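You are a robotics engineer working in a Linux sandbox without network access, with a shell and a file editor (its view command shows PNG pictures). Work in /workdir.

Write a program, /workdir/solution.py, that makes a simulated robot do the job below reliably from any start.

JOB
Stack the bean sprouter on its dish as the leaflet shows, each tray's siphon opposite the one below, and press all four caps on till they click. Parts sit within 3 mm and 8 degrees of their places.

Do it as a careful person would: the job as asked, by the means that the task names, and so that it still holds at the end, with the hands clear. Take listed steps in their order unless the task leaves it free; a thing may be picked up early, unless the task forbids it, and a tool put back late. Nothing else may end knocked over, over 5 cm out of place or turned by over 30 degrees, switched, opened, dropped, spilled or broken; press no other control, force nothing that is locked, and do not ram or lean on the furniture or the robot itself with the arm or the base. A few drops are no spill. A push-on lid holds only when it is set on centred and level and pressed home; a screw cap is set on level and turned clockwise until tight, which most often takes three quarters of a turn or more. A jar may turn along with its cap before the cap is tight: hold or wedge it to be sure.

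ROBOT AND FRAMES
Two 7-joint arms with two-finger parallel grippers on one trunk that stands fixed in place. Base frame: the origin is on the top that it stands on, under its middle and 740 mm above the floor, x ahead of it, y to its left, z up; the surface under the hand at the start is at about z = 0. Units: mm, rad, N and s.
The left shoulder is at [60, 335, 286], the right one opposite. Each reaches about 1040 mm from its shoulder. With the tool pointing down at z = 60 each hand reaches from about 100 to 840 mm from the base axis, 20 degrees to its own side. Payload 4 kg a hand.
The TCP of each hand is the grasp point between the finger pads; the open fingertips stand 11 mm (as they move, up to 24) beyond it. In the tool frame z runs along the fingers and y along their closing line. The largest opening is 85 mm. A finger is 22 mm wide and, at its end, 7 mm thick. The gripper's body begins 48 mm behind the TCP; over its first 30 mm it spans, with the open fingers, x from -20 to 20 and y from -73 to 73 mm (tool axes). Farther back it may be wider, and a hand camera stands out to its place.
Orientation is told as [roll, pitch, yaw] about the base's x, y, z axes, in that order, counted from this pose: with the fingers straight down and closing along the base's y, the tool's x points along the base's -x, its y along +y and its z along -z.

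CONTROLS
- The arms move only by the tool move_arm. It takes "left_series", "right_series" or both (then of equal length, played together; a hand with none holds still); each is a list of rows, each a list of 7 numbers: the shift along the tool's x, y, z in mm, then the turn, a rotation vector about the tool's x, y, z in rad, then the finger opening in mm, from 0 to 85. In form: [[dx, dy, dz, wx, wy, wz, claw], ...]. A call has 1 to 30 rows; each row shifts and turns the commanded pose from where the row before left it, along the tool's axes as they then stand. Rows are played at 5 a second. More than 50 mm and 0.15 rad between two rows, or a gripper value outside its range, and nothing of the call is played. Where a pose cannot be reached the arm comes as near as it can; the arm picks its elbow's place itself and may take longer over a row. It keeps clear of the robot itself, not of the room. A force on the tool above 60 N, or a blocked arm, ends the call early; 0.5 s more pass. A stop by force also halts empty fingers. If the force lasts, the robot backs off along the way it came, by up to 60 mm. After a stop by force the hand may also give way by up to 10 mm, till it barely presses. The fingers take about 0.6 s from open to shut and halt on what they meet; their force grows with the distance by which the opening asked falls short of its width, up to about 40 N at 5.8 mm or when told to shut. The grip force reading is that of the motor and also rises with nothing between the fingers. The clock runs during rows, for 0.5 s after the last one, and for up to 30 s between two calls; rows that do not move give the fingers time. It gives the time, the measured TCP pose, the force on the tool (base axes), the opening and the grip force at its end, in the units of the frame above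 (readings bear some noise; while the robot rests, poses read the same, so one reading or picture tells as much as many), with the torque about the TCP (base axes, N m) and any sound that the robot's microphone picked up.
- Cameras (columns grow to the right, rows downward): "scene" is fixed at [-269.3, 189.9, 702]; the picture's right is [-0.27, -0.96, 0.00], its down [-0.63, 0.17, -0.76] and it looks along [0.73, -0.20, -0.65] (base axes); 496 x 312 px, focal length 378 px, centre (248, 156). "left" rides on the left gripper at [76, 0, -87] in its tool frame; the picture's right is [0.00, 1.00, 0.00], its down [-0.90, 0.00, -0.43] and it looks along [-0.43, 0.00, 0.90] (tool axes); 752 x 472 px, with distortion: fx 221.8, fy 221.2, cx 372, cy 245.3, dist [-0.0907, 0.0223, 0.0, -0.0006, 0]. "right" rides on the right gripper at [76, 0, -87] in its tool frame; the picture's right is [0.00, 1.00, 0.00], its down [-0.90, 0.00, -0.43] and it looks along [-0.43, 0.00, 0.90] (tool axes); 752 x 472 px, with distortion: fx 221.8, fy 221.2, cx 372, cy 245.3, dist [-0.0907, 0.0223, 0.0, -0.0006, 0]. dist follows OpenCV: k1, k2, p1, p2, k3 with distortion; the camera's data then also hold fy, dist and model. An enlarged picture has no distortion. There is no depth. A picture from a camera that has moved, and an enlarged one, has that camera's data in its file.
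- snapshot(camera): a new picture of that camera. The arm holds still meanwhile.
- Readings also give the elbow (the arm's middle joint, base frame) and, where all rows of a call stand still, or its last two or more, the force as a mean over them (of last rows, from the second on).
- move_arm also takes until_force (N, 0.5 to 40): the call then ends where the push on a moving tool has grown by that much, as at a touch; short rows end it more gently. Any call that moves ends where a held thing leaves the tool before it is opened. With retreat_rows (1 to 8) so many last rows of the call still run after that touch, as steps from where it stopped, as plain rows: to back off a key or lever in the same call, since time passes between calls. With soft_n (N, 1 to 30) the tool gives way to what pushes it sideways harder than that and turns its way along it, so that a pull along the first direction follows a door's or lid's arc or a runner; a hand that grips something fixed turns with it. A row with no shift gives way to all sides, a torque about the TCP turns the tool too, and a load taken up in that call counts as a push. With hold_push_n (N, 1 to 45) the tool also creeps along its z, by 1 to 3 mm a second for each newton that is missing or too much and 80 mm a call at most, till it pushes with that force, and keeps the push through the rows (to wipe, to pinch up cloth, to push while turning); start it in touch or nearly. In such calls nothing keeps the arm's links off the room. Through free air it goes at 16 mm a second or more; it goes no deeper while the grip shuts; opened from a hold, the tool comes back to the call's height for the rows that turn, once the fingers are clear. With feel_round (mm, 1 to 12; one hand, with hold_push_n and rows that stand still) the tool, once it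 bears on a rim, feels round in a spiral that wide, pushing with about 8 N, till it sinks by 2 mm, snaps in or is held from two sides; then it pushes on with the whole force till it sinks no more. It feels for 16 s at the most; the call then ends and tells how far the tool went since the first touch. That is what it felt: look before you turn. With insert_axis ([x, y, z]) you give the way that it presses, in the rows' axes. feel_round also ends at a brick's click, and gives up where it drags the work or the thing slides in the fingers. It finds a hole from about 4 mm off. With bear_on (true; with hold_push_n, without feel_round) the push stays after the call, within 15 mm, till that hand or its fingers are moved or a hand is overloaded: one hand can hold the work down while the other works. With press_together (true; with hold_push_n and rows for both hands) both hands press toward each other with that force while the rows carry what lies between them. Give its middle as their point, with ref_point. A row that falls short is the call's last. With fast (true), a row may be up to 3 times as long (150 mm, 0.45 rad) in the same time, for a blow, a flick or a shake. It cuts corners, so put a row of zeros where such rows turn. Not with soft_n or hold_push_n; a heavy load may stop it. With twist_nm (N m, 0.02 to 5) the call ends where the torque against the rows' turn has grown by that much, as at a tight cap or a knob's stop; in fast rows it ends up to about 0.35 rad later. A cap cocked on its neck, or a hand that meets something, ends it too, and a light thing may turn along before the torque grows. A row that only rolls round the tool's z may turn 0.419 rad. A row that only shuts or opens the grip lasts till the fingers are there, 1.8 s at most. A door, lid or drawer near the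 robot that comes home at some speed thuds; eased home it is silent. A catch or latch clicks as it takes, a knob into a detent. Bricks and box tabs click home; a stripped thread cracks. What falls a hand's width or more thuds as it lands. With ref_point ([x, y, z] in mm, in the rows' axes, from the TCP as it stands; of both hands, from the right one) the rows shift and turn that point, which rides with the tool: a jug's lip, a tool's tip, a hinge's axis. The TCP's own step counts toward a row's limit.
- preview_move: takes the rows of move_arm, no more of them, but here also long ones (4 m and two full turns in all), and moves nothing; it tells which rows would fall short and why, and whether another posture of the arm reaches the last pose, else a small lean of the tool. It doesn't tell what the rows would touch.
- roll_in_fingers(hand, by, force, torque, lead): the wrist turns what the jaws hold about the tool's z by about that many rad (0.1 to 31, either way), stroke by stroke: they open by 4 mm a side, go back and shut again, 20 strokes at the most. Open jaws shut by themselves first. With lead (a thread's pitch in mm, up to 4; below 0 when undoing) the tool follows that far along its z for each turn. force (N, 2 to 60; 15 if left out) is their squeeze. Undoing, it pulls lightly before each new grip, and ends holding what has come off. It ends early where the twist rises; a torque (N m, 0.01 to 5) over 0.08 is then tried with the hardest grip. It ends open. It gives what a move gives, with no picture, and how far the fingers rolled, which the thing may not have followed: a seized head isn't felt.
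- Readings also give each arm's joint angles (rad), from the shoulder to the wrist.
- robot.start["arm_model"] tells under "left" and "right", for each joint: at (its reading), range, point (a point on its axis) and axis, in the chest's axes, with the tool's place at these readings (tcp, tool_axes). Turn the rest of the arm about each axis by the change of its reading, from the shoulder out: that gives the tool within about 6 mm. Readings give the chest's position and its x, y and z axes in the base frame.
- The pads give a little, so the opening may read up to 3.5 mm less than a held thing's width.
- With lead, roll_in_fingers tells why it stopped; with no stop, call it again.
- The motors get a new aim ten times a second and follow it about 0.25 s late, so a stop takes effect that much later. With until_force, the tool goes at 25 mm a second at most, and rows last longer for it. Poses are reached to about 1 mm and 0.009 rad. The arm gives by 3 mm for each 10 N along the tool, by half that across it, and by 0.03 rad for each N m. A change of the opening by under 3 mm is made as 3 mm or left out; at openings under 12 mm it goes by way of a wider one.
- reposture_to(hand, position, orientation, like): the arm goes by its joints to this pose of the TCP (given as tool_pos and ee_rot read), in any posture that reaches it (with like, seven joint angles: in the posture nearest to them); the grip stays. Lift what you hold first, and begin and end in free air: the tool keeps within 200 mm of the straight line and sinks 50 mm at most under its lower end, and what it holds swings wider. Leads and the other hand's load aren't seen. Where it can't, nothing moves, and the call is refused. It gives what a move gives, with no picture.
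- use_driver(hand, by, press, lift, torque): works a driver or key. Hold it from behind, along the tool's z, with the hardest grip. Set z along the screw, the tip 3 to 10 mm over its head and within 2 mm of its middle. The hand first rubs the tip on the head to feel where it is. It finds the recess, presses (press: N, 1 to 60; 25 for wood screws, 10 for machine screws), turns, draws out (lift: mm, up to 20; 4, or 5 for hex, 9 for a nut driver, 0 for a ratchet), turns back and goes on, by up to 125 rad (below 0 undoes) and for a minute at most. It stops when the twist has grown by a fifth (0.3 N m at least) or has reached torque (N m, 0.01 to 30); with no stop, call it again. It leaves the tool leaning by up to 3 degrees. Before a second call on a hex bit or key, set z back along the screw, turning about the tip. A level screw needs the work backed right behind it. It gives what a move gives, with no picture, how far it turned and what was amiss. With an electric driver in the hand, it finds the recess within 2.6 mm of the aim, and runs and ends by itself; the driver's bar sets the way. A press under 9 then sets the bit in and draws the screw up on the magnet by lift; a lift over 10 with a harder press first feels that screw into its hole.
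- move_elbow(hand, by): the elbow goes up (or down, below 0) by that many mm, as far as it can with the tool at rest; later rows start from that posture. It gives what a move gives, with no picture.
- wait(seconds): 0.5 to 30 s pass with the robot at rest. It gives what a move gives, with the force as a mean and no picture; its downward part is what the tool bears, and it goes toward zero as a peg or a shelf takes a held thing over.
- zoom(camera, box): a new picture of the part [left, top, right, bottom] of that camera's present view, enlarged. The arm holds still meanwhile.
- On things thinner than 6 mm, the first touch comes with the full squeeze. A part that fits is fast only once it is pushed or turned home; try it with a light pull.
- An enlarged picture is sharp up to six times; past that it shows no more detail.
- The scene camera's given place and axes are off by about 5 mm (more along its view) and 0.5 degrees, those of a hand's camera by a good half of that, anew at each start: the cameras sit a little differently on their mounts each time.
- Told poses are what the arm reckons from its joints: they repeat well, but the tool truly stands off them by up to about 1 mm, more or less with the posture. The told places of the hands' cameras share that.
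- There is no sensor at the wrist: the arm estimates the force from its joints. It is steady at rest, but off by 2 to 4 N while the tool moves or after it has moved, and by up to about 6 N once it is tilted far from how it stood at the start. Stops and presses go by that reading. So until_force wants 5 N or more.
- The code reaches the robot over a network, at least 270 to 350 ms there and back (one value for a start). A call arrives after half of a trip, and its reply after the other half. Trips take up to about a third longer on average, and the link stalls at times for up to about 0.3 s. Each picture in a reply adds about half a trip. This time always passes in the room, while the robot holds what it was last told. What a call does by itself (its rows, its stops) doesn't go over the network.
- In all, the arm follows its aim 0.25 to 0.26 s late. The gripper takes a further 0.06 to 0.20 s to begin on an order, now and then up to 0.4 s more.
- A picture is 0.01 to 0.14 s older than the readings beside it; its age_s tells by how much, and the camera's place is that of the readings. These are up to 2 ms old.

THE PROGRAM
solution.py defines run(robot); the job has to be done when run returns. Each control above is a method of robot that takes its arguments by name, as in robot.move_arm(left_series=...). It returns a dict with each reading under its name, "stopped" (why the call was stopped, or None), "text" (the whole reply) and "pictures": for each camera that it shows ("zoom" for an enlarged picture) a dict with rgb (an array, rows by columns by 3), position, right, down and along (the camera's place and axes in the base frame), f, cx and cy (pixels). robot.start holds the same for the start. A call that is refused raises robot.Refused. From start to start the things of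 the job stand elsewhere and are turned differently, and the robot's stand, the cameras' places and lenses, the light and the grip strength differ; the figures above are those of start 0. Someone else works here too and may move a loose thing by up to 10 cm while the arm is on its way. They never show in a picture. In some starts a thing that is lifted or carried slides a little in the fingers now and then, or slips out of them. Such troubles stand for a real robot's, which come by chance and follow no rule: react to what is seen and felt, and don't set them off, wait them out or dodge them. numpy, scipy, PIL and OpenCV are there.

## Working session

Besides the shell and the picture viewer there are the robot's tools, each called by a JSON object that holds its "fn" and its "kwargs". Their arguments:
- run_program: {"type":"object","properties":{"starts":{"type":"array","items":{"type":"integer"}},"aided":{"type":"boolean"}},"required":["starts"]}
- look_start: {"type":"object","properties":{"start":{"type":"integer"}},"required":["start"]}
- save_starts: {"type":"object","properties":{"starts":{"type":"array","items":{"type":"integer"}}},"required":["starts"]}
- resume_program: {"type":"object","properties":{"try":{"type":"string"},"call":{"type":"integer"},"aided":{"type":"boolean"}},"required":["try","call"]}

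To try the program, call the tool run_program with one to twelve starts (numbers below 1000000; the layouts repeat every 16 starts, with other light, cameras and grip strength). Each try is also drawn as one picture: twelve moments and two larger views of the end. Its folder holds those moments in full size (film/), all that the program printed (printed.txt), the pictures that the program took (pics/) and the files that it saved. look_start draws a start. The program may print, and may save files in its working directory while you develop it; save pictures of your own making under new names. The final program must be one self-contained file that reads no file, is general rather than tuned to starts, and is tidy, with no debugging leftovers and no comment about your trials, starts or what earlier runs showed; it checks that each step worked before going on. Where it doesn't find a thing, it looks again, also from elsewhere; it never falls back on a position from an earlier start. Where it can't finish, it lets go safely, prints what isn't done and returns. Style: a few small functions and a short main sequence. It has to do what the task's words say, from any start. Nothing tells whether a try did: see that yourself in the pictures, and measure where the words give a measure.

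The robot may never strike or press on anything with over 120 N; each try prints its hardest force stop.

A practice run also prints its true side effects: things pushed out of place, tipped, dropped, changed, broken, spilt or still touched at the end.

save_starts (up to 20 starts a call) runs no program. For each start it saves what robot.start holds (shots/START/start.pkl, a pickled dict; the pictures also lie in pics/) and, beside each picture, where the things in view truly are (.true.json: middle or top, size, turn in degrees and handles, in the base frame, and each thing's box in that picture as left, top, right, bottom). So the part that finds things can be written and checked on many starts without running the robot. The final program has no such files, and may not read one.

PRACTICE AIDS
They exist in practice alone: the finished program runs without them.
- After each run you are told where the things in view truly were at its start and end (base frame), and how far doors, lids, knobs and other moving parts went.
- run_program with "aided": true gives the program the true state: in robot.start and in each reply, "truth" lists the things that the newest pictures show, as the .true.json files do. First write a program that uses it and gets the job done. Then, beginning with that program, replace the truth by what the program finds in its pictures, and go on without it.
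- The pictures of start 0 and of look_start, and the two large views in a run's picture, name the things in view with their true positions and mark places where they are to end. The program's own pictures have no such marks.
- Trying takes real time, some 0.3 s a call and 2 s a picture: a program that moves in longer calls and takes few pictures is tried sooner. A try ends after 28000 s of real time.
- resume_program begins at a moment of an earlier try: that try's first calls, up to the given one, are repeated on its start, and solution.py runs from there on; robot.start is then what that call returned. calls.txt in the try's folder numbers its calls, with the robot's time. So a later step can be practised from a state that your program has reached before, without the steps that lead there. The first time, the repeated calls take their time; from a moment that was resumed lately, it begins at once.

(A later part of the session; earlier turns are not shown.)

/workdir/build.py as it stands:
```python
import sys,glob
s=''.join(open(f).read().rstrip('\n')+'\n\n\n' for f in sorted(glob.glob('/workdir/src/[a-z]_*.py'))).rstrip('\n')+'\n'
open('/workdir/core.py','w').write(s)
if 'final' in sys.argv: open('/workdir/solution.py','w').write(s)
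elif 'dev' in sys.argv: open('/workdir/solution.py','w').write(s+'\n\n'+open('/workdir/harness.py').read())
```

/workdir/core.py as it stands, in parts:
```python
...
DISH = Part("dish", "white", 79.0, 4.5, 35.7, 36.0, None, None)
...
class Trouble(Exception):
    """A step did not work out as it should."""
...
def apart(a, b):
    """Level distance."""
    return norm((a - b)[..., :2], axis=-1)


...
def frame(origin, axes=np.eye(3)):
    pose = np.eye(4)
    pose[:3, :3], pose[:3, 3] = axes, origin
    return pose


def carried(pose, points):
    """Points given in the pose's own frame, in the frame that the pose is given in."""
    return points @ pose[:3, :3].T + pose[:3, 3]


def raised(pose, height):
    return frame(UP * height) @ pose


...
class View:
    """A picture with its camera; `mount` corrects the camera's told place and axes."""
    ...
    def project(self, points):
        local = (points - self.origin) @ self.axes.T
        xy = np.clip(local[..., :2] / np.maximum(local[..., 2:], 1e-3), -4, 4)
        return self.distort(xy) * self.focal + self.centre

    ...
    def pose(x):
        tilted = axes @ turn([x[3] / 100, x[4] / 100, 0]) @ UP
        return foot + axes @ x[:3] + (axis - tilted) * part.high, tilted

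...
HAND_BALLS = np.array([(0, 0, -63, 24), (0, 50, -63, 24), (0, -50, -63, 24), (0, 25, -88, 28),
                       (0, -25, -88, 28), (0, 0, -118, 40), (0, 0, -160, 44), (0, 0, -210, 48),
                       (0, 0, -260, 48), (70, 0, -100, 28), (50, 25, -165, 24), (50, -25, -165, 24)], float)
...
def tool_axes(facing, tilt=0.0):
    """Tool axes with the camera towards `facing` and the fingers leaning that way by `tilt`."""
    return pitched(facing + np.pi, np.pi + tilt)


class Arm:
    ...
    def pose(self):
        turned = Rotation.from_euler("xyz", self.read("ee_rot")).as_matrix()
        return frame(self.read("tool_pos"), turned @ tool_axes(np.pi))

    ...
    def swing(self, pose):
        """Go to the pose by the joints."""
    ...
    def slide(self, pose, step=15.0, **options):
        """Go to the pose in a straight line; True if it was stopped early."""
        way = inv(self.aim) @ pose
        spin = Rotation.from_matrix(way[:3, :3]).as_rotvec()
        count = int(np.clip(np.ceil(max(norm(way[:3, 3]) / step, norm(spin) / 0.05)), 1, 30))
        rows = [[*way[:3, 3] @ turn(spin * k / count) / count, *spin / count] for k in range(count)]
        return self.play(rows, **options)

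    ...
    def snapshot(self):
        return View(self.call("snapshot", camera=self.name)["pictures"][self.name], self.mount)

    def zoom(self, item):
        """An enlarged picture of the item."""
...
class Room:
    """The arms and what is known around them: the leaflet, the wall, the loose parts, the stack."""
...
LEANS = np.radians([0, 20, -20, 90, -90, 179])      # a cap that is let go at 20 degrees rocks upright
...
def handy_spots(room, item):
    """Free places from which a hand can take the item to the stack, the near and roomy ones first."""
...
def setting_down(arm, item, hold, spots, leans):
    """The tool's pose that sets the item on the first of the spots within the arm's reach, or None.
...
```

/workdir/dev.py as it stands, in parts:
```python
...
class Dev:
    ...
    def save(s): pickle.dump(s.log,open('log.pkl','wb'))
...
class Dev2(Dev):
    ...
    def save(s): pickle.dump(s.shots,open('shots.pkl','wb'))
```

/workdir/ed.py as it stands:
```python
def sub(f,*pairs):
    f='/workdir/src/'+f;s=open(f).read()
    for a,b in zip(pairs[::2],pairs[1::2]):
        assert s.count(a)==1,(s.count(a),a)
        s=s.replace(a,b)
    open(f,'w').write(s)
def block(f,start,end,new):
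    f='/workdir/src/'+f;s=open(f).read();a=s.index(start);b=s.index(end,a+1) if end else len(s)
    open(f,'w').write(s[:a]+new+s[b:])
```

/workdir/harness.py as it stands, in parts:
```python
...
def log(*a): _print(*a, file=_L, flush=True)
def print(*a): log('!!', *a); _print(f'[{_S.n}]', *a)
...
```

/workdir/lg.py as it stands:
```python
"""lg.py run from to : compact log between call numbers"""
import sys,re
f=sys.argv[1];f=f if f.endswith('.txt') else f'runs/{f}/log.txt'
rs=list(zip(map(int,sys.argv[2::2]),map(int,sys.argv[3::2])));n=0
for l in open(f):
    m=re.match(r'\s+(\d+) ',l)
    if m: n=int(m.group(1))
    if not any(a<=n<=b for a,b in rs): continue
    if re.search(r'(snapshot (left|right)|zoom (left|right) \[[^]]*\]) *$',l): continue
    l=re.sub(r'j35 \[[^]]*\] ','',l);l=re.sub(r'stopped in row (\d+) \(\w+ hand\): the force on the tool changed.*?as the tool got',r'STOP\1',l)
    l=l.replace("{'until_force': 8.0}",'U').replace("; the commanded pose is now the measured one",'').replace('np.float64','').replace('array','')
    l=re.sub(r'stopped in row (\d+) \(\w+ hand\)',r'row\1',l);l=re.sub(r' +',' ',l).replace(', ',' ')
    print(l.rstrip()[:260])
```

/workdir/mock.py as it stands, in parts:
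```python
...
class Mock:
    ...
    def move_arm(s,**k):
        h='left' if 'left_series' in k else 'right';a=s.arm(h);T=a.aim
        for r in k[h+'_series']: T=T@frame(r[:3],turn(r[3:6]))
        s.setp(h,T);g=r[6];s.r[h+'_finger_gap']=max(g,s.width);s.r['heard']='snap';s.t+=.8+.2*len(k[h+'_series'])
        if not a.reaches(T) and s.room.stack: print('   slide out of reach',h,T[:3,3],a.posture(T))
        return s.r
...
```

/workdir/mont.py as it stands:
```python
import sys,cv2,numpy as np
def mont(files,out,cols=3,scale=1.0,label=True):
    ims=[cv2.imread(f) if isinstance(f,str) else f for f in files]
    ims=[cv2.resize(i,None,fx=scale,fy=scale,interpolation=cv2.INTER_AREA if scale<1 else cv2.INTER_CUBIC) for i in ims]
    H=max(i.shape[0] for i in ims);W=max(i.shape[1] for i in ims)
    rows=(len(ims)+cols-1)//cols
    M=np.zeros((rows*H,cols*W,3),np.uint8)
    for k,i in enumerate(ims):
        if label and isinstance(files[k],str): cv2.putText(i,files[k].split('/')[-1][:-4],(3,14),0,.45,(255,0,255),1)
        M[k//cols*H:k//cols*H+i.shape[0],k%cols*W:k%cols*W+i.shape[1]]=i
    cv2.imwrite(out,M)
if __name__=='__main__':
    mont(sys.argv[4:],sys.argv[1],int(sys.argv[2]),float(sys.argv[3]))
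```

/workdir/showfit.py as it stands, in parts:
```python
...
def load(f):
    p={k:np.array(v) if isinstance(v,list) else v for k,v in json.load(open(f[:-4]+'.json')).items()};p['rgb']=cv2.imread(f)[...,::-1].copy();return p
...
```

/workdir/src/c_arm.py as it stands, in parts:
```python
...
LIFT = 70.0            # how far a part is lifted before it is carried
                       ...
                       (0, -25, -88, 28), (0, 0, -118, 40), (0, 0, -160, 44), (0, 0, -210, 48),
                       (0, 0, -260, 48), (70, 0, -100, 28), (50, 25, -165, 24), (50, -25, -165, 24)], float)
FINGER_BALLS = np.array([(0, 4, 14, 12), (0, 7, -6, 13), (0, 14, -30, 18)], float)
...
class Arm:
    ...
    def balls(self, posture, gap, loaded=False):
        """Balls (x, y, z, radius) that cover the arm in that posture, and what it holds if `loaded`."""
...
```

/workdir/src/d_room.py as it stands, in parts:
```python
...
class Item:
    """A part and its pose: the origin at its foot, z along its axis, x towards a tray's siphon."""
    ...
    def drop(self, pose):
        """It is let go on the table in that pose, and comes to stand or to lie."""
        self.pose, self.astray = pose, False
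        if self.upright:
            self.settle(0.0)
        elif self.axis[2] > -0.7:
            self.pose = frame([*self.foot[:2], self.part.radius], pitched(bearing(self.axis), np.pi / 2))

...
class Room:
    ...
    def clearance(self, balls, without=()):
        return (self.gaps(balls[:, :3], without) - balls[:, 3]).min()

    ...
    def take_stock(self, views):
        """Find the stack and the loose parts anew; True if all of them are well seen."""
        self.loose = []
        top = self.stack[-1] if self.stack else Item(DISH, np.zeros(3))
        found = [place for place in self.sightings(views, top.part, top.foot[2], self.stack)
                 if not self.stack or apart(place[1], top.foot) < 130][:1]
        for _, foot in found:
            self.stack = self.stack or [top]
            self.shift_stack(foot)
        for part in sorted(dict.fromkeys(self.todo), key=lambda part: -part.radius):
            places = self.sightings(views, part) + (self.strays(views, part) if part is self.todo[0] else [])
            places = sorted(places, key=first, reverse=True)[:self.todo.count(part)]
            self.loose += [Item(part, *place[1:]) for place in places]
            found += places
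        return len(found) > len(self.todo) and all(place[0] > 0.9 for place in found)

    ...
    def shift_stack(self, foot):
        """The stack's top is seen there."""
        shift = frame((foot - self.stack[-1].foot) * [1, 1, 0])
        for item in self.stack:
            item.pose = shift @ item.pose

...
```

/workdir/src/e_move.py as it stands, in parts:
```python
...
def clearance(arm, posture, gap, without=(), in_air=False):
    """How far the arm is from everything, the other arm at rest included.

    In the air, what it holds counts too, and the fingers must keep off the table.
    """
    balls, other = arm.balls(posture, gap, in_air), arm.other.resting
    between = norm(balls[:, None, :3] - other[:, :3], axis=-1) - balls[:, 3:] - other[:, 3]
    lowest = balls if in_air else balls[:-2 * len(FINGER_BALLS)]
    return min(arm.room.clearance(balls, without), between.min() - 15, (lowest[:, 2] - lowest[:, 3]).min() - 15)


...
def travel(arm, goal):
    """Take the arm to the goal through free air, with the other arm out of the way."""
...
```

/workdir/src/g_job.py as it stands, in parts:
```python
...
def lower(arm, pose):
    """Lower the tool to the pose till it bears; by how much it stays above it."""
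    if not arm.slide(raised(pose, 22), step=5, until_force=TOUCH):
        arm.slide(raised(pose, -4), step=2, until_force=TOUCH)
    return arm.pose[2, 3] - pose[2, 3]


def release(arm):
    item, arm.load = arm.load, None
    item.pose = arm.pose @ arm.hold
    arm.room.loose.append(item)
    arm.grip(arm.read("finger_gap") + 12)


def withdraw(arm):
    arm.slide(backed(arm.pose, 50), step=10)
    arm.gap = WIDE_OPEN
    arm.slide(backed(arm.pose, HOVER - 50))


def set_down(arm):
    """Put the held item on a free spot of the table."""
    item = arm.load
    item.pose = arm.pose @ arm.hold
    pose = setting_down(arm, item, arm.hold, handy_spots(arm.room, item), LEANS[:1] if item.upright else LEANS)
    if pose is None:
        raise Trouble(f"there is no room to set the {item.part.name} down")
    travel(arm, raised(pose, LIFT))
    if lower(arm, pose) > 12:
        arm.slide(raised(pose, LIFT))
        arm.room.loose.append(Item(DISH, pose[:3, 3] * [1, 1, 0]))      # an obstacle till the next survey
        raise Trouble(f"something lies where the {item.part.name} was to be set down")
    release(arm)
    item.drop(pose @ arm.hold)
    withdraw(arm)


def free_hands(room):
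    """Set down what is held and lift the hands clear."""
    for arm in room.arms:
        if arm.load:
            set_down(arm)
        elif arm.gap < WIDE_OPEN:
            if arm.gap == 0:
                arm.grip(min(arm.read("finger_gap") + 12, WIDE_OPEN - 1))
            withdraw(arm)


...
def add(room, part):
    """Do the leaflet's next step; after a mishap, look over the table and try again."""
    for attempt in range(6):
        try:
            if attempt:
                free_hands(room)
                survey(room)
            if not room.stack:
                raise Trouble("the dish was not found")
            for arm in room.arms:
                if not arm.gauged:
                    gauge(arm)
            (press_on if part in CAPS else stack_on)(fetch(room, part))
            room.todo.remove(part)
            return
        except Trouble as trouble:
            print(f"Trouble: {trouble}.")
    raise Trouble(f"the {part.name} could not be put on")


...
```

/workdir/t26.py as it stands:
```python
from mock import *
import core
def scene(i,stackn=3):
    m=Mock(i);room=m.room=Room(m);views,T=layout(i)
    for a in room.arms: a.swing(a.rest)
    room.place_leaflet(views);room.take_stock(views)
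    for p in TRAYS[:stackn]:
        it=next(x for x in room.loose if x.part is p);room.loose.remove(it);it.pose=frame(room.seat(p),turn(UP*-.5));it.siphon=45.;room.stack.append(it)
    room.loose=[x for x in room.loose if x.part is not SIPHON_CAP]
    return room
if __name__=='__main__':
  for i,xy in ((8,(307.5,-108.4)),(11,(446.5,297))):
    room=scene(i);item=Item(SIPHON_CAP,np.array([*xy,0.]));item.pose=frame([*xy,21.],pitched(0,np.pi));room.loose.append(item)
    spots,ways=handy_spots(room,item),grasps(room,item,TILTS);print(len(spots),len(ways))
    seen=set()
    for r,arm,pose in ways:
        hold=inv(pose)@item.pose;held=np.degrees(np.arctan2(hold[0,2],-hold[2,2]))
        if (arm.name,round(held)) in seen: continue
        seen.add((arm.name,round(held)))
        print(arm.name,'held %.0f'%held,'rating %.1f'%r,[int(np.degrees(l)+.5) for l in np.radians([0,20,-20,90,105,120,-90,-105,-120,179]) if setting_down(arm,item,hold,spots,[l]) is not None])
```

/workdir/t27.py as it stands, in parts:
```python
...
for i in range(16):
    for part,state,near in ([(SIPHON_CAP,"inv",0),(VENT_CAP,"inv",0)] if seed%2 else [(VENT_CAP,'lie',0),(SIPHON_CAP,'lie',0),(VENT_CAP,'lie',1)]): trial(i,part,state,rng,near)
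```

```bash
cd /workdir; grep -E "fit (dish|green|yellow|blue|lid)|fit_mount|^>|!!|short by" runs/030_start10/log.txt | grep -vE "approach|free_hands|> line_up|> take|press_on" | sed 's/  */ /g' | cut -c1-170; python3 - <<'EOF'
import re
for l in open('/workdir/runs/030_start10/log.txt'):
    m=re.findall(r'(?:dish|tray|lid) \[4[45]\d, -?\d+, \d+\] y-?\d+ t\d+',l)
    if m: print(l.split()[0],m)
EOF
```

```text
> survey 
> gauge left
 fit dish from [455.64 2.47 0. ] to [453.07 5.42 -1.92] axis [0.07 0.06] share 1.00
 fit dish from [455.64 2.47 0. ] to [454.25 5.35 -2.21] axis [-0.01 0.18] share 1.00
 fit dish from [455.64 2.47 0. ] to [454.53 7.56 -2.02] axis [-0.19 0.06] share 1.00
 fit dish from [455.64 2.47 0. ] to [455.07 5.42 -2.05] axis [-0.92 -0.28] share 0.94
 fit dish from [455.64 2.47 0. ] to [454.13 6.24 -2.91] axis [-0.63 1.61] share 0.82
 fit_mount (5, (array([ 0.71, 0.79, -1.28, 0.56, 0.29, -0.07]), array([453.7 , 6.52, 0. ]), np.float64(0.10114521308446456)))
> gauge right
 fit dish from [453.42 2.26 0. ] to [452.32 3.04 -0.57] axis [ 0.37 -0.11] share 1.00
 fit dish from [453.42 2.26 0. ] to [455.16 3.3 -0.56] axis [0.28 0.41] share 1.00
 fit dish from [453.42 2.26 0. ] to [455.27 7.67 -0.33] axis [-0.44 0.34] share 1.00
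 fit dish from [453.42 2.26 0. ] to [457.01 4.53 -0.02] axis [ 0.33 -0.36] share 0.93
 fit dish from [453.42 2.26 0. ] to [453.85 3.35 -0.77] axis [-1.19 0.15] share 0.83
 fit_mount (5, (array([-1.79, 1.24, 0.24, -0.13, 0.34, 0.18]), array([453.67, 5.51, 0. ]), np.float64(0.14366827388708003)))
 fit green tray from [ 652.9 -106.1 0. ] to [ 649.36 -107.26 0.26] axis [0.26 0.08] share 0.98
> stack_on right
 fit dish from [453.67 5.51 0. ] to [453.54 5.9 -0.71] axis [-0. 0.] share 0.69
 fit green tray from [453.4 6.3 79.2] to [454.27 5.01 79.66] axis [0.15 0.06] share 0.68
> lower right [453.36 7.13 75.04]
 short by 0.5
 fit green tray from [454.28 6.11 29.56] to [453.96 6.53 29.32] axis [0.1 0.14] share 1.00
!! DROP table siphon cap [612. -66. 90.]
!! Trouble: the siphon cap slipped out of the fingers.
> survey 
> set_down right
> lower right [ 658.56 -170.51 23.78]
 short by -0.8
 fit green tray from [455.44 7.13 29.1 ] to [453.85 6.72 29.23] axis [0. 0.] share 0.66
> lower right [486.39 -24.94 71.97]
 short by 0.6
 fit yellow tray from [675.39 116.67 0. ] to [676.21 115.25 0.47] axis [ 0.12 -0.09] share 1.00
> stack_on left
 fit green tray from [453.85 6.72 29.1 ] to [454.4 7.93 29.46] axis [-0. 0.] share 0.90
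 fit yellow tray from [453.95 6.97 117.3 ] to [453.57 6.41 117.85] axis [0.07 0.09] share 0.69
> lower left [453.84 6.91 113.75]
 short by 0.1
 fit yellow tray from [454.22 5.64 67.25] to [454.65 5.8 67.33] axis [ 0.02 -0.04] share 1.00
> set_down right
> lower right [675.42 -66.97 33.2 ]
 short by 0.1
!! DROP beside siphon cap [360. 62. 45.]
!! Trouble: the siphon cap slipped out of the fingers.
> survey 
> set_down right
> lower right [ 347.21 -165.07 35.94]
 short by -0.1
> set_down right
> lower right [ 633.04 -103.42 15.75]
 short by 5.2
!! Trouble: the fingers missed the siphon cap.
> survey 
> set_down right
> lower right [658.82 -74.04 23.66]
 short by -1.6
 fit yellow tray from [455.88 7.51 67.2 ] to [454.19 5.07 67.78] axis [-0. 0.] share 0.65
> lower right [421.84 38.23 110.36]
 short by 0.4
 fit blue tray from [259.43 139.67 0. ] to [257.71 139.33 0.35] axis [-0.3 0.2] share 1.00
> stack_on right
 fit yellow tray from [454.19 5.07 67.2 ] to [455.04 5.8 67.37] axis [-0. -0.] share 0.86
 fit blue tray from [454.05 6.67 155.6 ] to [454.08 6.38 156.24] axis [-0.08 0.29] share 0.69
> lower right [454.1 6.33 151.17]
 short by 0.4
 fit blue tray from [454.24 6.16 105.74] to [454.31 6.26 105.07] axis [-0.12 0.29] share 1.00
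> set_down left
> lower left [672.09 133.69 33.7 ]
 short by -0.0
!! DROP table siphon cap [678. 132. 90.]
!! Trouble: the siphon cap slipped out of the fingers.
> survey 
> set_down left
> lower left [658.51 105.98 23.95]
 short by -0.7
 fit blue tray from [455.45 8.3 105.3 ] to [453.81 8.07 105.21] axis [-0. 0.] share 0.67
> lower left [486. -24.47 147.84]
 short by 0.8
 fit lid from [ 146.65 -101.47 0. ] to [ 145.37 -100.77 0.37] axis [-0.04 -0.12] share 1.00
> stack_on left
 fit blue tray from [453.81 8.07 105.3 ] to [455.89 7.75 104.8 ] axis [0. 0.] share 0.94
 fit lid from [454.62 6.62 193.5 ] to [454.58 6.48 194.05] axis [ 0.32 -0.09] share 0.75
> lower left [454.28 6.45 181.35]
 short by 0.4
 fit lid from [454.15 6.59 143.75] to [454.78 6.35 143.24] axis [0.27 0.07] share 0.97
!! DROP beside vent cap [ 486. -103. 45.]
!! Trouble: the vent cap slipped out of the fingers.
> survey 
> set_down left
> lower left [ 415.49 -167.4 30.9 ]
 short by 0.2
 fit lid from [455.69 5.1 143.4 ] to [452.92 10.68 143.49] axis [ 0. -0.] share 0.68
> lower left [452.44 11.09 199.58]
 short by 2.0
!! The sprouter is stacked and all four caps have clicked.
50 ['tray [454, 6, 102] y-45 t0']
52 ['tray [453, 7, 73] y-44 t0']
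53 ['tray [454, 7, 52] y-44 t0']
129 ['tray [454, 7, 52] y-45 t0']
153 ['tray [453, 7, 140] y135 t0']
154 ['tray [453, 6, 140] y135 t0']
155 ['tray [453, 7, 111] y135 t0']
156 ['tray [454, 6, 90] y135 t0']
318 ['tray [455, 7, 90] y135 t0']
333 ['tray [454, 8, 178] y-45 t0']
334 ['tray [454, 7, 178] y-45 t0']
335 ['tray [454, 7, 149] y-45 t0']
336 ['tray [454, 7, 128] y-45 t0']
428 ['tray [455, 6, 90] y135 t0']
443 ['lid [455, 6, 212] y0 t0']
444 ['lid [454, 6, 213] y0 t0']
445 ['lid [454, 6, 183] y0 t0']
446 ['lid [454, 6, 162] y0 t0']
485 ['tray [454, 9, 90] y135 t0', 'tray [453, 11, 128] y-45 t0', 'lid [453, 10, 162] y0 t0']
487 ['lid [452, 10, 162] y0 t0']
```

```bash
cd /workdir; python3 lg.py 030_start10 466 490 | cut -c1-230;  python3 lg.py 030_start10 222 248 | cut -c1-200
```

```text
 466 t1086 repo r [501.6 -161.4 104.3] [-0. 0.8 -1.31] F [-0.2 0.3 -1.1] g 31.5 44.5 cap [498 -147 90] y0 t46
 467 t1088 move r [486.2 -103.1 44.5] [-0. 0.8 -1.31] F [0.8 0.2 -3.2] g 31.5 44.0 cap [482 -89 30] y0 t46
!! DROP beside vent cap [ 486. -103. 45.]
 468 t1090 move r [486.2 -103.2 44.8] [-0. 0.8 -1.31] F [0.8 0.1 -3.1] g 47.1 0.0 cap [481 -90 9] y0 t0
!! Trouble: the vent cap slipped out of the fingers.
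> free_hands
 469 t1092 move r [495.4 -137.9 79.7] [-0. 0.8 -1.31] F [-0.3 -0.5 -3.5] g 47.1 0.1
 470 t1093 move r [501.7 -162.0 104.1] [-0. 0.8 -1.31] F [-0.3 1.4 -2.7] g 85.1 0.1
> survey
 471 t1098 repo r [542.0 -226.4 345.7] [-0.03 0.4 -2.05] F [1.6 0.2 -2.1] g 85.1 0.0
 472 t1103 repo r [449.9 -320.0 640.1] [-0. 0.78 -3.14] F [-0.4 1.2 -2.3] g 85.1 0.1
 473 t1105 repo l [399.5 270.1 399.5] [ 0. 0. -3.14] F [-1.0 0.3 -0.3] g 85.1 0.1
 475 t1108 repo l [450.3 319.7 639.8] [ 0. 0.78 -3.14] F [-0.5 0.3 -3.5] g 85.1 0.1
 476 t1110 repo r [399.3 -270.1 399.9] [ 0. 0. -3.14] F [-0.2 -0.6 -0.2] g 85.1 0.1
 stock [('dish' [457 8 0]) ('green tray' [457 8 29]) ('yellow tray' [458 6 67]) ('blue tray' [457 6 105]) ('lid' [456 5 143]) ('vent cap' [482 -90 0])]
> approach vent cap[482.29 -89.59 0. ]
 478 t1115 repo r [450.0 -320.1 640.8] [ 0. 0.79 -3.14] F [-1.7 -0.7 -1.3] g 85.1 0.0
 479 t1118 repo l [573.4 104.2 443.9] [-0.11 0.28 2.51] F [0.1 -0.5 -2.2] g 85.1 0.0
 480 t1121 repo l [488.6 -108.6 160.1] [-0.01 -0.21 1.91] F [-1.2 -1.0 -0.6] g 85.1 0.1
 481 t1122 repo l [489.0 -108.6 113.6] [-0.01 -0.21 1.91] F [-1.2 -1.5 -1.4] g 85.1 0.1
 fit vent cap from [482.29 -89.59 0. ] to [481.33 -89.78 0. ] axis [-0. 0.] share 0.93
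 find_cap (([481.33 -89.78 0. ]) ([0. 0. 1.]))
> take left vent cap[481.33 -89.78 0. ] [482.32 -92.59 30.56]
 484 t1127 move l [486.3 -103.0 85.1] [-0.01 -0.21 1.91] F [-0.5 -1.1 -0.8] g 50.4 0.0
 485 t1131 move l [482.0 -92.2 30.4] [-0. -0.21 1.91] F [-1.6 -0.5 -0.4] g 50.4 0.1 U tray [454 9 90] y135 t0 | tray [453 11 128] y-45 t0 | lid [453 10 162] y0 t0 | cap [422 41 89] y0 t0 | cap [485 -21 127] y0 t0
 486 t1133 move l [482.1 -92.5 30.9] [-0.01 -0.21 1.91] F [-1.8 -0.2 0.0] g 32.0 45.3
 487 t1135 move l [482.2 -92.7 101.3] [-0. -0.21 1.91] F [-0.7 -0.5 -1.7] g 32.0 45.2 lid [452 10 162] y0 t0 | cap [481 -90 79] y0 t0
> set_down left
 488 t1140 repo l [415.8 -167.0 100.8] [ 0. -0.2 2.19] F [-1.1 -0.8 -1.0] g 32.0 44.6 cap [414 -165 79] y0 t0
> lower left [ 415.49 -167.4 30.9 ]
 489 t1143 move l [415.7 -166.7 52.7] [-0. -0.2 2.19] F [-1.2 -0.1 0.3] g 32.0 44.9 U cap [414 -164 31] y0 t0
 490 t1146 move l [416.0 -167.8 31.1] [-0. -0.21 2.19] F [-2.5 0.6 7.3] g 32.0 44.7 U cap [414 -165 9] y0 t0
 short by 0.2
 222 t536 move r [345.7 -166.5 120.8] [ 0. 0.02 -2.62] F [-0.1 -1.1 -0.1] g 85.1 0.1
> approach siphon cap[ 348. -165. 21.15]
 223 t541 repo r [392.3 -150.5 108.6] [ 0. -0.48 -2.82] F [0.6 -0.7 -0.4] g 85.1 0.1
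 fit siphon cap from [ 348.18 -164.95 0.16] to [ 348.8 -164.32 0.16] axis [-0. 0.] share 0.93
 find_cap (([ 348.8  -164.32 21.16]) ([-0. -0. -1.]))
> take right siphon cap[ 348.8 -164.32 21.16] [ 355.17 -162.2 33.78]
 226 t546 move r [379.5 -154.2 82.3] [ 0. -0.49 -2.82] F [2.6 -0.1 -1.0] g 36.3 0.1
 227 t550 move r [355.7 -162.1 34.0] [ 0. -0.49 -2.82] F [0.8 -0.8 -0.6] g 36.3 0.1 U
 228 t552 move r [355.1 -161.9 33.9] [ 0. -0.49 -2.82] F [1.6 -0.6 -0.9] g 17.9 45.1
 229 t554 move r [355.0 -162.4 103.9] [ 0. -0.49 -2.82] F [0.7 -0.6 -2.6] g 17.9 45.0 cap [350 -163 80] y0 t180
> set_down right
 230 t557 repo r [354.5 -162.3 160.0] [ 0. -0.49 -2.82] F [1.8 -0.7 -1.1] g 17.9 44.6 cap [350 -164 136] y0 t180
 231 t561 repo r [444.1 -158.6 159.5] [-0.03 0.3 -2.81] F [-1.5 -1.2 -2.8] g 17.9 44.9 cap [456 -153 140] y0 t135
 232 t566 repo r [632.6 -103.5 159.5] [-0.01 1.08 -2.77] F [-0.2 -0.1 0.1] g 17.9 45.0 cap [654 -95 155] y0 t90
 233 t567 repo r [633.2 -103.5 85.4] [-0.01 1.08 -2.77] F [0.5 0.2 0.4] g 17.9 44.5 cap [655 -95 80] y0 t90
> lower right [ 633.04 -103.42 15.75]
 234 t570 move r [633.1 -103.5 38.2] [-0.01 1.08 -2.77] F [0.6 1.5 -0.7] g 17.9 45.0 U cap [655 -95 33] y0 t90
 235 t574 move r [633.9 -103.4 20.9] [-0. 1.09 -2.77] F [1.2 0.7 -1.0] g 17.9 45.1 U STOP14 cap [656 -95 16] y0 t90
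 short by 5.2
 236 t575 move r [633.7 -103.2 20.6] [-0. 1.09 -2.77] F [1.0 0.9 -1.7] g 29.9 0.0 cap [647 -103 9] y0 t90
 237 t577 move r [591.7 -119.2 43.9] [-0. 1.09 -2.77] F [1.3 -0.4 -0.5] g 29.9 0.1
 238 t579 move r [562.4 -131.1 60.8] [-0. 1.09 -2.77] F [0.5 -0.3 -1.1] g 85.1 0.0
> approach siphon cap[645. -99. 9.]
 239 t582 repo r [591.9 -119.8 163.5] [-0.01 1.27 -2.78] F [0.4 0.7 -1.4] g 85.1 0.1
 240 t586 repo r [666.5 -89.4 81.1] [-0. 0.74 -2.77] F [1.0 2.0 -2.9] g 85.1 0.0
 241 t591 repo r [636.0 -102.6 160.0] [ 0. 0.21 -2.76] F [1.4 -0.1 -1.4] g 85.1 0.0
 242 t592 repo r [636.7 -102.2 111.7] [ 0. 0.21 -2.76] F [0.6 -1.5 -0.9] g 85.1 0.1
 fit siphon cap from [ 647.38 -103.82 0. ] to [ 648.5 -103.53 -0. ] axis [-0. -0.] share 0.41
 find_cap (([ 636.88 -108.68 9. ]) ([0.93 0.36 0. ]))
> take right siphon cap[ 636.88 -108.68 9. ] [ 644.54 -105.74 28.56]
 245 t597 move r [633.8 -110.2 82.9] [ 0. 0.21 -2.77] F [-0.3 0.5 1.2] g 36.3 0.0 cap [667 -10 9] y0 t90
 246 t601 move r [644.5 -105.9 29.2] [ 0. 0.21 -2.77] F [0.4 0.7 -1.4] g 36.3 0.1 U
 247 t603 move r [644.5 -106.1 29.0] [ 0. 0.21 -2.77] F [0.4 0.5 -1.3] g 0.0 36.2
!! Trouble: the fingers missed the siphon cap.
> free_hands
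 248 t604 move r [644.5 -106.1 29.0] [ 0. 0.21 -2.77] F [0.6 0.6 -1.1] g 12.0 0.0
```

```bash
cd /workdir; sed -n '478,490p' runs/030_start10/calls.txt | cut -c1-200; sed -n '/^  478 /,/^  487 /p' runs/030_start10/log.txt | cut -c1-260; cat mkres.py | head -30
```

```text
478 1114.7 s reposture_to
479 1118.2 s reposture_to
480 1120.8 s reposture_to
481 1122.4 s reposture_to
482 1122.8 s snapshot
483 1123.4 s zoom
484 1127.4 s move_arm
485 1131.3 s move_arm
486 1133.0 s move_arm
487 1135.4 s move_arm
488 1139.7 s reposture_to
489 1142.6 s move_arm
490 1146.3 s move_arm
  478 t1115 repo r [450.0, -320.1, 640.8] [ 0.    0.79 -3.14] j35 [0.   0.04] F [-1.7, -0.7, -1.3] g 85.1 0.0    
  479 t1118 repo l [573.4, 104.2, 443.9] [-0.11  0.28  2.51] j35 [-0.04  0.08] F [0.1, -0.5, -2.2] g 85.1 0.0    
  480 t1121 repo l [488.6, -108.6, 160.1] [-0.01 -0.21  1.91] j35 [-0.04  0.11] F [-1.2, -1.0, -0.6] g 85.1 0.1    
  481 t1122 repo l [489.0, -108.6, 113.6] [-0.01 -0.21  1.91] j35 [-0.04  0.11] F [-1.2, -1.5, -1.4] g 85.1 0.1    
  482 snapshot left  
  483 zoom left [337, 192, 408, 259] 
    fit vent cap from [482.29 -89.59   0.  ] to [481.33 -89.78   0.  ] axis [-0.  0.] share 0.93
    find_cap (array([481.33, -89.78,   0.  ]), array([0., 0., 1.]))
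> take left vent cap[481.33 -89.78   0.  ] [482.32 -92.59  30.56]
  484 t1127 move l [486.3, -103.0, 85.1] [-0.01 -0.21  1.91] j35 [-0.04  0.12] F [-0.5, -1.1, -0.8] g 50.4 0.0    
  485 t1131 move l [482.0, -92.2, 30.4] [-0.   -0.21  1.91] j35 [-0.01  0.1 ] F [-1.6, -0.5, -0.4] g 50.4 0.1 {'until_force': 8.0}   tray [454, 9, 90] y135 t0 | tray [453, 11, 128] y-45 t0 | lid [453, 10, 162] y0 t0 | cap [422, 41, 89] y0 t0 | cap [485, -21, 1
  486 t1133 move l [482.1, -92.5, 30.9] [-0.01 -0.21  1.91] j35 [-0.01  0.1 ] F [-1.8, -0.2, 0.0] g 32.0 45.3    
  487 t1135 move l [482.2, -92.7, 101.3] [-0.   -0.21  1.91] j35 [-0.02  0.1 ] F [-0.7, -0.5, -1.7] g 32.0 45.2    lid [452, 10, 162] y0 t0 | cap [481, -90, 79] y0 t0
import pickle,sys
s=pickle.load(open(f'shots/{sys.argv[1]}/start.pkl','rb'))
small={k:v for k,v in s.items() if k not in('pictures','text')}
small['pictures']={c:{k:(v.tolist() if hasattr(v,'tolist') else v) for k,v in p.items() if k!='rgb'} for c,p in s['pictures'].items()}
print(open('dev.py').read());print("ST=%r\nfor c,p in ST['pictures'].items():\n    for k in p: p[k]=np.array(p[k])\n    p['rgb']=np.zeros((312,496,3) if c=='scene' else (472,752,3))\nZ=lambda z:np.array([0,0,z])\n"%small)
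```

```bash
cd /workdir; cat > solution.py <<'EOF'
import numpy as np
def run(robot):
    last=None
    for k in range(11):
        r=robot.move_arm(left_series=[[0,0,2.5,0,0,0,50]]*2,until_force=8)
        t=[(x['name'].split()[-1],np.round(x['centre'],1).tolist(),x['tilt']) for x in r['truth'] if 'tray' in x['name'] or 'lid' in x['name']]
        print(r['left_tool_pos'],r['left_contact_force'],t if t!=last else '');last=t
    robot.zoom(camera='scene',box=[150,60,350,200])
    for k in range(3): robot.snapshot(camera='right')
    robot.zoom(camera='right',box=[200,100,752,472])
EOF
```

```text
(no output)
```

{"fn": "resume_program", "kwargs": {"try": "030_start10", "call": 484, "aided": true}}

```text
start 10: the program ran to its end; ended at 1145 s after 16 calls; force stops 0; side effects: sprout tray2 is still touched; picture: runs/031_start10/film.png
truly, at the start (base frame, mm): drip dish middle [453.0, 6.0, 18.0], turned 0.0 degrees; sprouting tray middle [649.0, -106.0, 23.0], turned -86.0 degrees; sprouting tray middle [676.0, 115.0, 23.0], turned 79.0 degrees; sprouting tray middle [257.0, 140.0, 23.0], turned -25.0 degrees; sprouter lid middle [145.0, -101.0, 19.0], turned 13.0 degrees; siphon cap middle [759.0, -62.0, 11.0], turned -177.0 degrees; siphon cap middle [884.0, 194.0, 11.0], turned -141.0 degrees; siphon cap middle [286.0, -69.0, 11.0], turned 119.0 degrees; vent cap middle [43.0, 121.0, 9.0], turned 57.0 degrees; leaflet middle [527.0, 332.0, 133.0], turned 0.0 degrees
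truly, at the end (base frame, mm): drip dish middle [453.0, 6.0, 18.0], turned 0.0 degrees; sprouting tray middle [454.0, 7.0, 52.0], turned -45.0 degrees; sprouting tray middle [454.0, 9.0, 90.0], turned 135.0 degrees; sprouting tray middle [453.0, 10.0, 128.0], turned -45.0 degrees; sprouter lid middle [453.0, 9.0, 162.0], turned 73.0 degrees; siphon cap middle [485.0, -21.0, 127.0], turned -168.0 degrees; siphon cap middle [486.0, -24.0, 51.0], turned -45.0 degrees; vent cap middle [481.0, -90.0, 9.0], turned 81.0 degrees; leaflet middle [527.0, 332.0, 133.0], turned 0.0 degrees
[486.0, -102.1, 79.7] [-2.7, -1.6, -0.7] [('tray', [454.0, 7.0, 52.0], 0), ('tray', [455.0, 6.0, 90.0], 0), ('tray', [454.0, 7.0, 128.0], 0), ('lid', [454.0, 6.0, 162.0], 0)]
[485.7, -100.9, 74.0] [-2.0, -1.2, -0.9] 
[485.6, -99.7, 69.9] [-1.7, -0.8, -0.6] 
[485.2, -98.8, 64.5] [-1.5, -0.2, 0.1] 
[484.8, -98.5, 59.8] [-0.8, -0.7, 0.6] 
[484.2, -96.5, 54.9] [-0.5, -1.1, -1.2] 
[483.4, -96.0, 50.2] [-0.8, -1.6, 0.0] 
[483.1, -95.4, 44.9] [-1.2, -0.5, 0.0] [('tray', [454.0, 7.0, 52.0], 0), ('tray', [455.0, 6.0, 90.0], 0), ('tray', [454.0, 8.0, 128.0], 0), ('lid', [454.0, 7.0, 162.0], 0)]
[483.4, -94.3, 40.7] [-0.2, -1.5, 0.0] [('tray', [454.0, 7.0, 52.0], 0), ('tray', [455.0, 7.0, 90.0], 0), ('tray', [454.0, 8.0, 128.0], 0), ('lid', [454.0, 8.0, 162.0], 0)]
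[482.4, -92.6, 35.7] [-1.4, -2.7, -0.6] [('tray', [454.0, 7.0, 52.0], 0), ('tray', [454.0, 8.0, 90.0], 0), ('tray', [453.0, 10.0, 128.0], 0), ('lid', [453.0, 9.0, 162.0], 0)]
[482.0, -92.5, 30.6] [-1.3, -1.3, -0.3] [('tray', [454.0, 7.0, 52.0], 0), ('tray', [454.0, 9.0, 90.0], 0), ('tray', [453.0, 10.0, 128.0], 0), ('lid', [453.0, 9.0, 162.0], 0)]
```

```bash
cd /workdir; ls runs/031_start10/pics runs/031_start10/film | tr '\n' ' '; python3 mont.py /tmp/a.png 2 1 $(ls runs/031_start10/pics/*zoom.png | tail -2)
```

```text
runs/031_start10/film: 00_0s.png 01_37s.png 02_80s.png 03_123s.png 04_180s.png 05_259s.png 06_401s.png 07_554s.png 08_726s.png 09_850s.png 10_998s.png 11_1145s.png  runs/031_start10/pics: 554_zoom.json 554_zoom.png 555_right.json 555_right.png 556_right.json 556_right.png 557_right.json 557_right.png 558_zoom.json 558_zoom.png 
```

View /tmp/a.png

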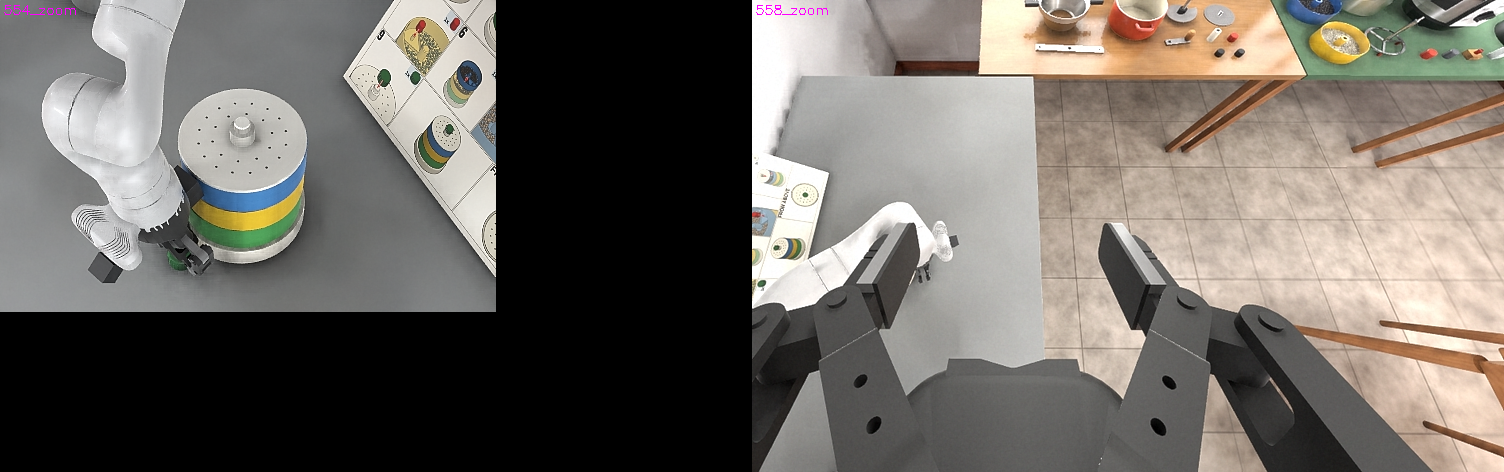

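```bash
cd /workdir; python3 build.py; cp core.py solution.py; cat >> solution.py <<'EOF'


def run(robot):
    import pickle
    room = Room(robot); left, right = room.arms; out = []
    for arm in room.arms: arm.slide(raised(arm.pose, 400 - arm.pose[2, 3]), step=30)
    right.swing(frame([450, -300, 450], tool_axes(0.0)))
    left.swing(frame([520, 200, 330], tool_axes(0.0)))
    right.swing(frame([520, -80, 400], tool_axes(np.pi / 2, 1.1)))
    for facing in (0.0, np.pi / 2, 2.4):
        left.swing(frame([520, 200, 330], tool_axes(facing)))
        v = right.snapshot(); p = left.pose
        box = carried(p, np.mgrid[-110:111:220, -110:111:220, -230:31:260].reshape(3, -1).T)
        px = np.clip(v.project(box), 0, v.size).astype(int)
        out.append((p, robot.zoom(camera="right", box=[*px.min(0).tolist(), *px.max(0).tolist()])["pictures"]["zoom"]))
    pickle.dump(out, open("hand.pkl", "wb"))
EOF
```

```text
(no output)
```

{"fn": "run_program", "kwargs": {"starts": [0], "aided": true}}

```text
start 0: the program ran to its end; ended at 41 s after 14 calls; force stops 0; side effects: none; picture: runs/032_start0/film.png
truly, at the start (base frame, mm): drip dish middle [511.0, -67.0, 18.0], turned -102.0 degrees; sprouting tray middle [310.0, 173.0, 23.0], turned -155.0 degrees; sprouting tray middle [234.0, -140.0, 23.0], turned 18.0 degrees; sprouting tray middle [743.0, -140.0, 23.0], turned 155.0 degrees; sprouter lid middle [629.0, 161.0, 19.0], turned 144.0 degrees; siphon cap middle [142.0, 93.0, 11.0], turned 18.0 degrees; siphon cap middle [127.0, 10.0, 11.0], turned -93.0 degrees; siphon cap middle [931.0, -61.0, 11.0], turned 0.0 degrees; vent cap middle [907.0, -197.0, 9.0], turned -25.0 degrees; leaflet middle [478.0, -324.0, 133.0], turned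 180.0 degrees
truly, at the end (base frame, mm): drip dish middle [511.0, -67.0, 18.0], turned -102.0 degrees; sprouting tray middle [310.0, 173.0, 23.0], turned -155.0 degrees; sprouting tray middle [234.0, -140.0, 23.0], turned 18.0 degrees; sprouting tray middle [743.0, -140.0, 23.0], turned 155.0 degrees; sprouter lid middle [629.0, 161.0, 19.0], turned 144.0 degrees; siphon cap middle [142.0, 93.0, 11.0], turned 18.0 degrees; siphon cap middle [127.0, 10.0, 11.0], turned -93.0 degrees; siphon cap middle [931.0, -61.0, 11.0], turned 0.0 degrees; vent cap middle [907.0, -197.0, 9.0], turned -25.0 degrees; leaflet middle [478.0, -324.0, 133.0], turned 180.0 degrees
```

```bash
cd /workdir; cat > t32.py <<'EOF'
import pickle,numpy as np
from core import *
from PIL import Image
O=pickle.load(open('runs/032_start0/hand.pkl','rb'));ims=[]
for p,pic in O:
    v=View(pic);im=np.ascontiguousarray(pic['rgb']).copy();s=1.6;im=cv2.resize(im,None,fx=s,fy=s,interpolation=cv2.INTER_CUBIC)
    for b in HAND_BALLS:
        c=carried(p,b[:3]);q=v.project(c)*s;r=b[3]/((c-v.origin)@v.axes[2])*v.focal[0]*s
        cv2.circle(im,tuple(int(x) for x in q),int(r),(255,0,0),1)
    if not ims:
      for x in range(-80,101,20):
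        for z in range(-200,1,20): cv2.circle(im,tuple(int(t) for t in v.project(carried(p,np.array([x,0.,z])))*s),2,(0,255,0) if x and z%100 else (255,255,0),-1)
    ims.append(im[:,300:-300])
Image.fromarray(np.hstack(ims)).save('/tmp/a.png')
EOF
python3 t32.py
```

```text
(no output)
```

View /tmp/a.png

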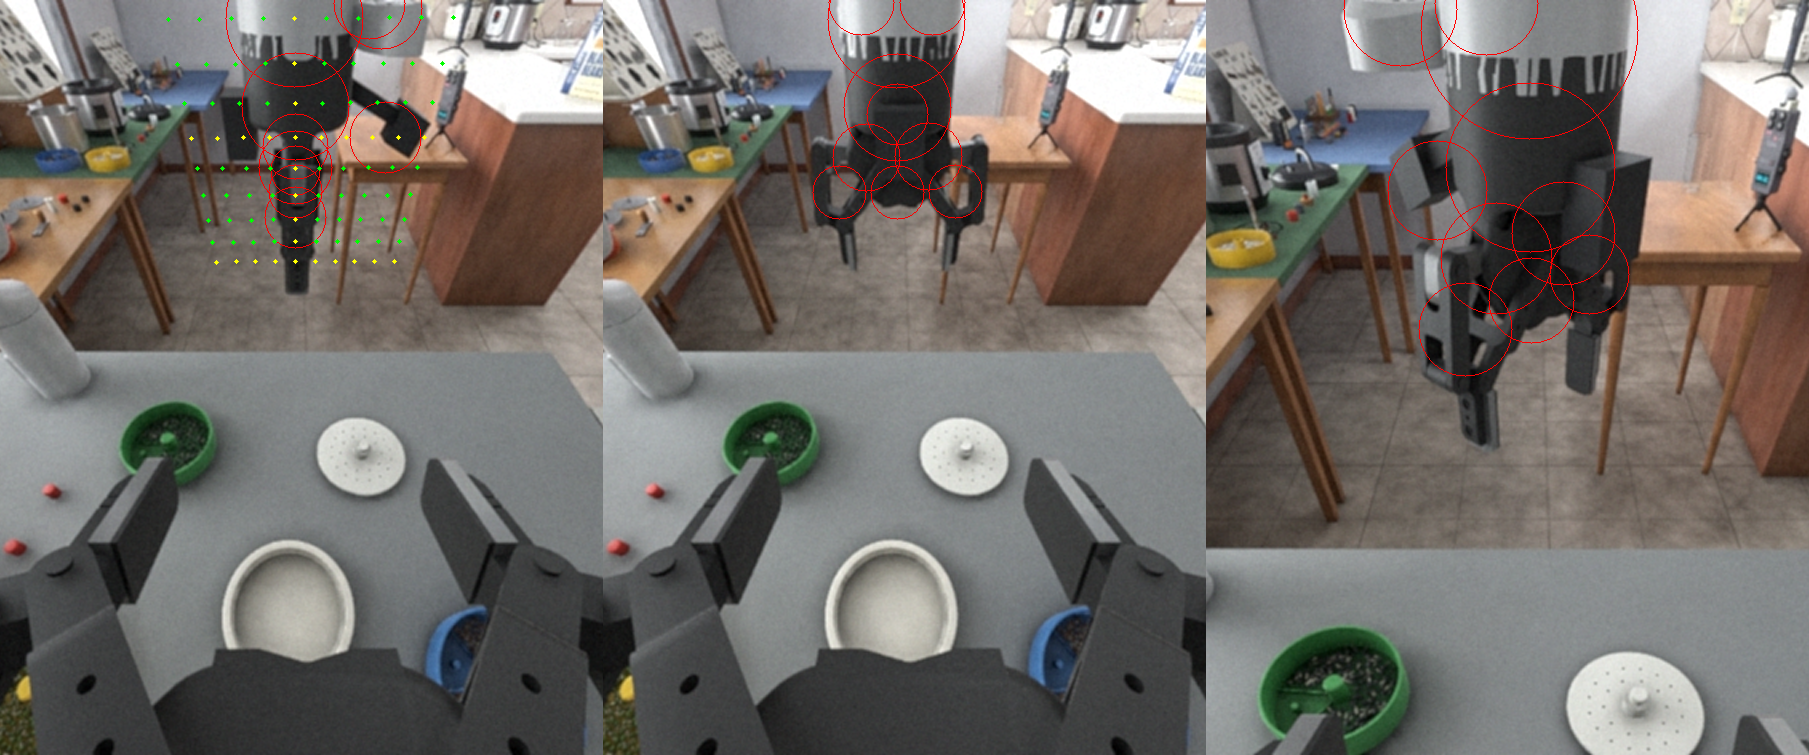

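```bash
cd /workdir; cat > /tmp/e.py <<'EOF'
from ed import *
sub('c_arm.py','''(0, 0, -260, 48), (70, 0, -100, 28), (50, 25, -165, 24), (50, -25, -165, 24)], float)''',
'''(0, 0, -260, 48), (74, 0, -102, 29), (56, 25, -165, 27), (56, -25, -165, 27),
                       (-42, 9, -94, 14), (-42, -9, -94, 14), (-36, 0, -116, 24)], float)''')
sub('e_move.py','''    lowest = balls if in_air else balls[:-2 * len(FINGER_BALLS)]
    return min(arm.room.clearance(balls, without), between.min() - 15, (lowest[:, 2] - lowest[:, 3]).min() - 15)
''','''    heights = balls[:, 2] - balls[:, 3]
    lowest = heights.min() - 10 if in_air else heights[:-2 * len(FINGER_BALLS)].min()
    return min(arm.room.clearance(balls, without), between.min() - 15, lowest - 3)
''')
sub('d_room.py','''        for _, foot in found:
            self.stack = self.stack or [top]
            self.shift_stack(foot)
''','''        if found and apart(found[0][1], top.foot) > 6:
            self.stack = self.stack or [top]
            self.shift_stack(found[0][1])
''')
block('g_job.py','def set_down(','def free_hands(','''def set_down(arm):
    """Put the held item on a free spot of the table.

    If it bears too soon, something lies there; if so at the next spot too, it has slid in the fingers.
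    """
    item = arm.load
    item.pose = arm.pose @ arm.hold
    leans = LEANS[:1] if item.upright else LEANS
    for retry in (False, True):
        pose = setting_down(arm, item, arm.hold, handy_spots(arm.room, item), leans)
        if pose is None:
            raise Trouble(f"there is no room to set the {item.part.name} down")
        travel(arm, raised(pose, LIFT))
        if lower(arm, pose) < 12 or retry:
            break
        arm.slide(raised(pose, LIFT))
        arm.room.loose.append(Item(DISH, pose[:3, 3] * [1, 1, 0]))      # an obstacle till the next survey
    release(arm)
    item.drop(pose @ arm.hold)
    withdraw(arm)


''')
sub('g_job.py','for attempt in range(6):\n        try','for attempt in range(8):\n        try')
EOF
PYTHONPATH=. python3 /tmp/e.py && python3 build.py dev; sed -i 's/if seed%2 else/if seed==1 else/' t27.py
(OMP_NUM_THREADS=1 timeout 570 python3 mock.py $(seq 0 15) > m1.txt 2>&1 &  OMP_NUM_THREADS=1 timeout 570 python3 mock.py $(seq 16 31) > m2.txt 2>&1; wait); cat m1.txt m2.txt | cut -c1-250
```

```text
layout 0 8 [511. -62.] sim 462 cpu 16
layout 1 8 [480.  45.] sim 487 cpu 17
layout 2 8 [497.  67.] sim 429 cpu 13
layout 3 8 [202. 146.] sim 455 cpu 8
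layout 4 8 [350.  97.] sim 425 cpu 11
layout 5 8 [221.  94.] sim 455 cpu 11
layout 6 8 [186. -89.] sim 488 cpu 10
layout 7 8 [451. -51.] sim 420 cpu 10
layout 8 8 [421.  65.] sim 375 cpu 3
layout 9 8 [451.  52.] sim 380 cpu 2
layout 10 8 [449.   3.] sim 423 cpu 12
layout 11 8 [214. 101.] sim 417 cpu 3
layout 12 8 [483. -96.] sim 455 cpu 10
layout 13 8 [205.  32.] sim 425 cpu 7
layout 14 8 [448.  83.] sim 411 cpu 11
layout 15 8 [506.   3.] sim 471 cpu 11
layout 16 8 [511. -62.] sim 456 cpu 15
layout 17 8 [480.  45.] sim 515 cpu 22
layout 18 8 [497.  67.] sim 446 cpu 16
layout 19 8 [202. 146.] sim 531 cpu 11
layout 20 8 [350.  97.] sim 466 cpu 15
layout 21 8 [221.  94.] sim 446 cpu 12
layout 22 8 [186. -89.] sim 471 cpu 11
layout 23 8 [451. -51.] sim 464 cpu 10
layout 24 8 [421.  65.] sim 376 cpu 3
layout 25 8 [451.  52.] sim 372 cpu 2
layout 26 8 [449.   3.] sim 405 cpu 12
layout 27 8 [214. 101.] sim 408 cpu 7
layout 28 8 [483. -96.] Trouble: no hand can get at the green tray.
FAIL  [(array([1015.,  -16.,    0.]), array([0., 0., 1.]))]
sim 80 cpu 1
layout 29 8 [205.  32.] sim 427 cpu 7
layout 30 8 [448.  83.] sim 429 cpu 12
layout 31 8 [506.   3.] sim 446 cpu 11
```

```bash
cd /workdir; (OMP_NUM_THREADS=1 timeout 550 python3 t27.py 1 > m1.txt 2>&1 &  OMP_NUM_THREADS=1 timeout 550 python3 t27.py 2 > m2.txt 2>&1; wait); cat m1.txt m2.txt | awk -F'|' '{print NF}' | sort | uniq -c;  cat m1.txt m2.txt | grep -E 'FAIL|LOOP|Err' | cut -c1-170
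```

```text
      1 1
     25 2
     32 3
     22 4
3 ven lie [146. 235.] [202. 146.] 5 FAIL cpu 3
```

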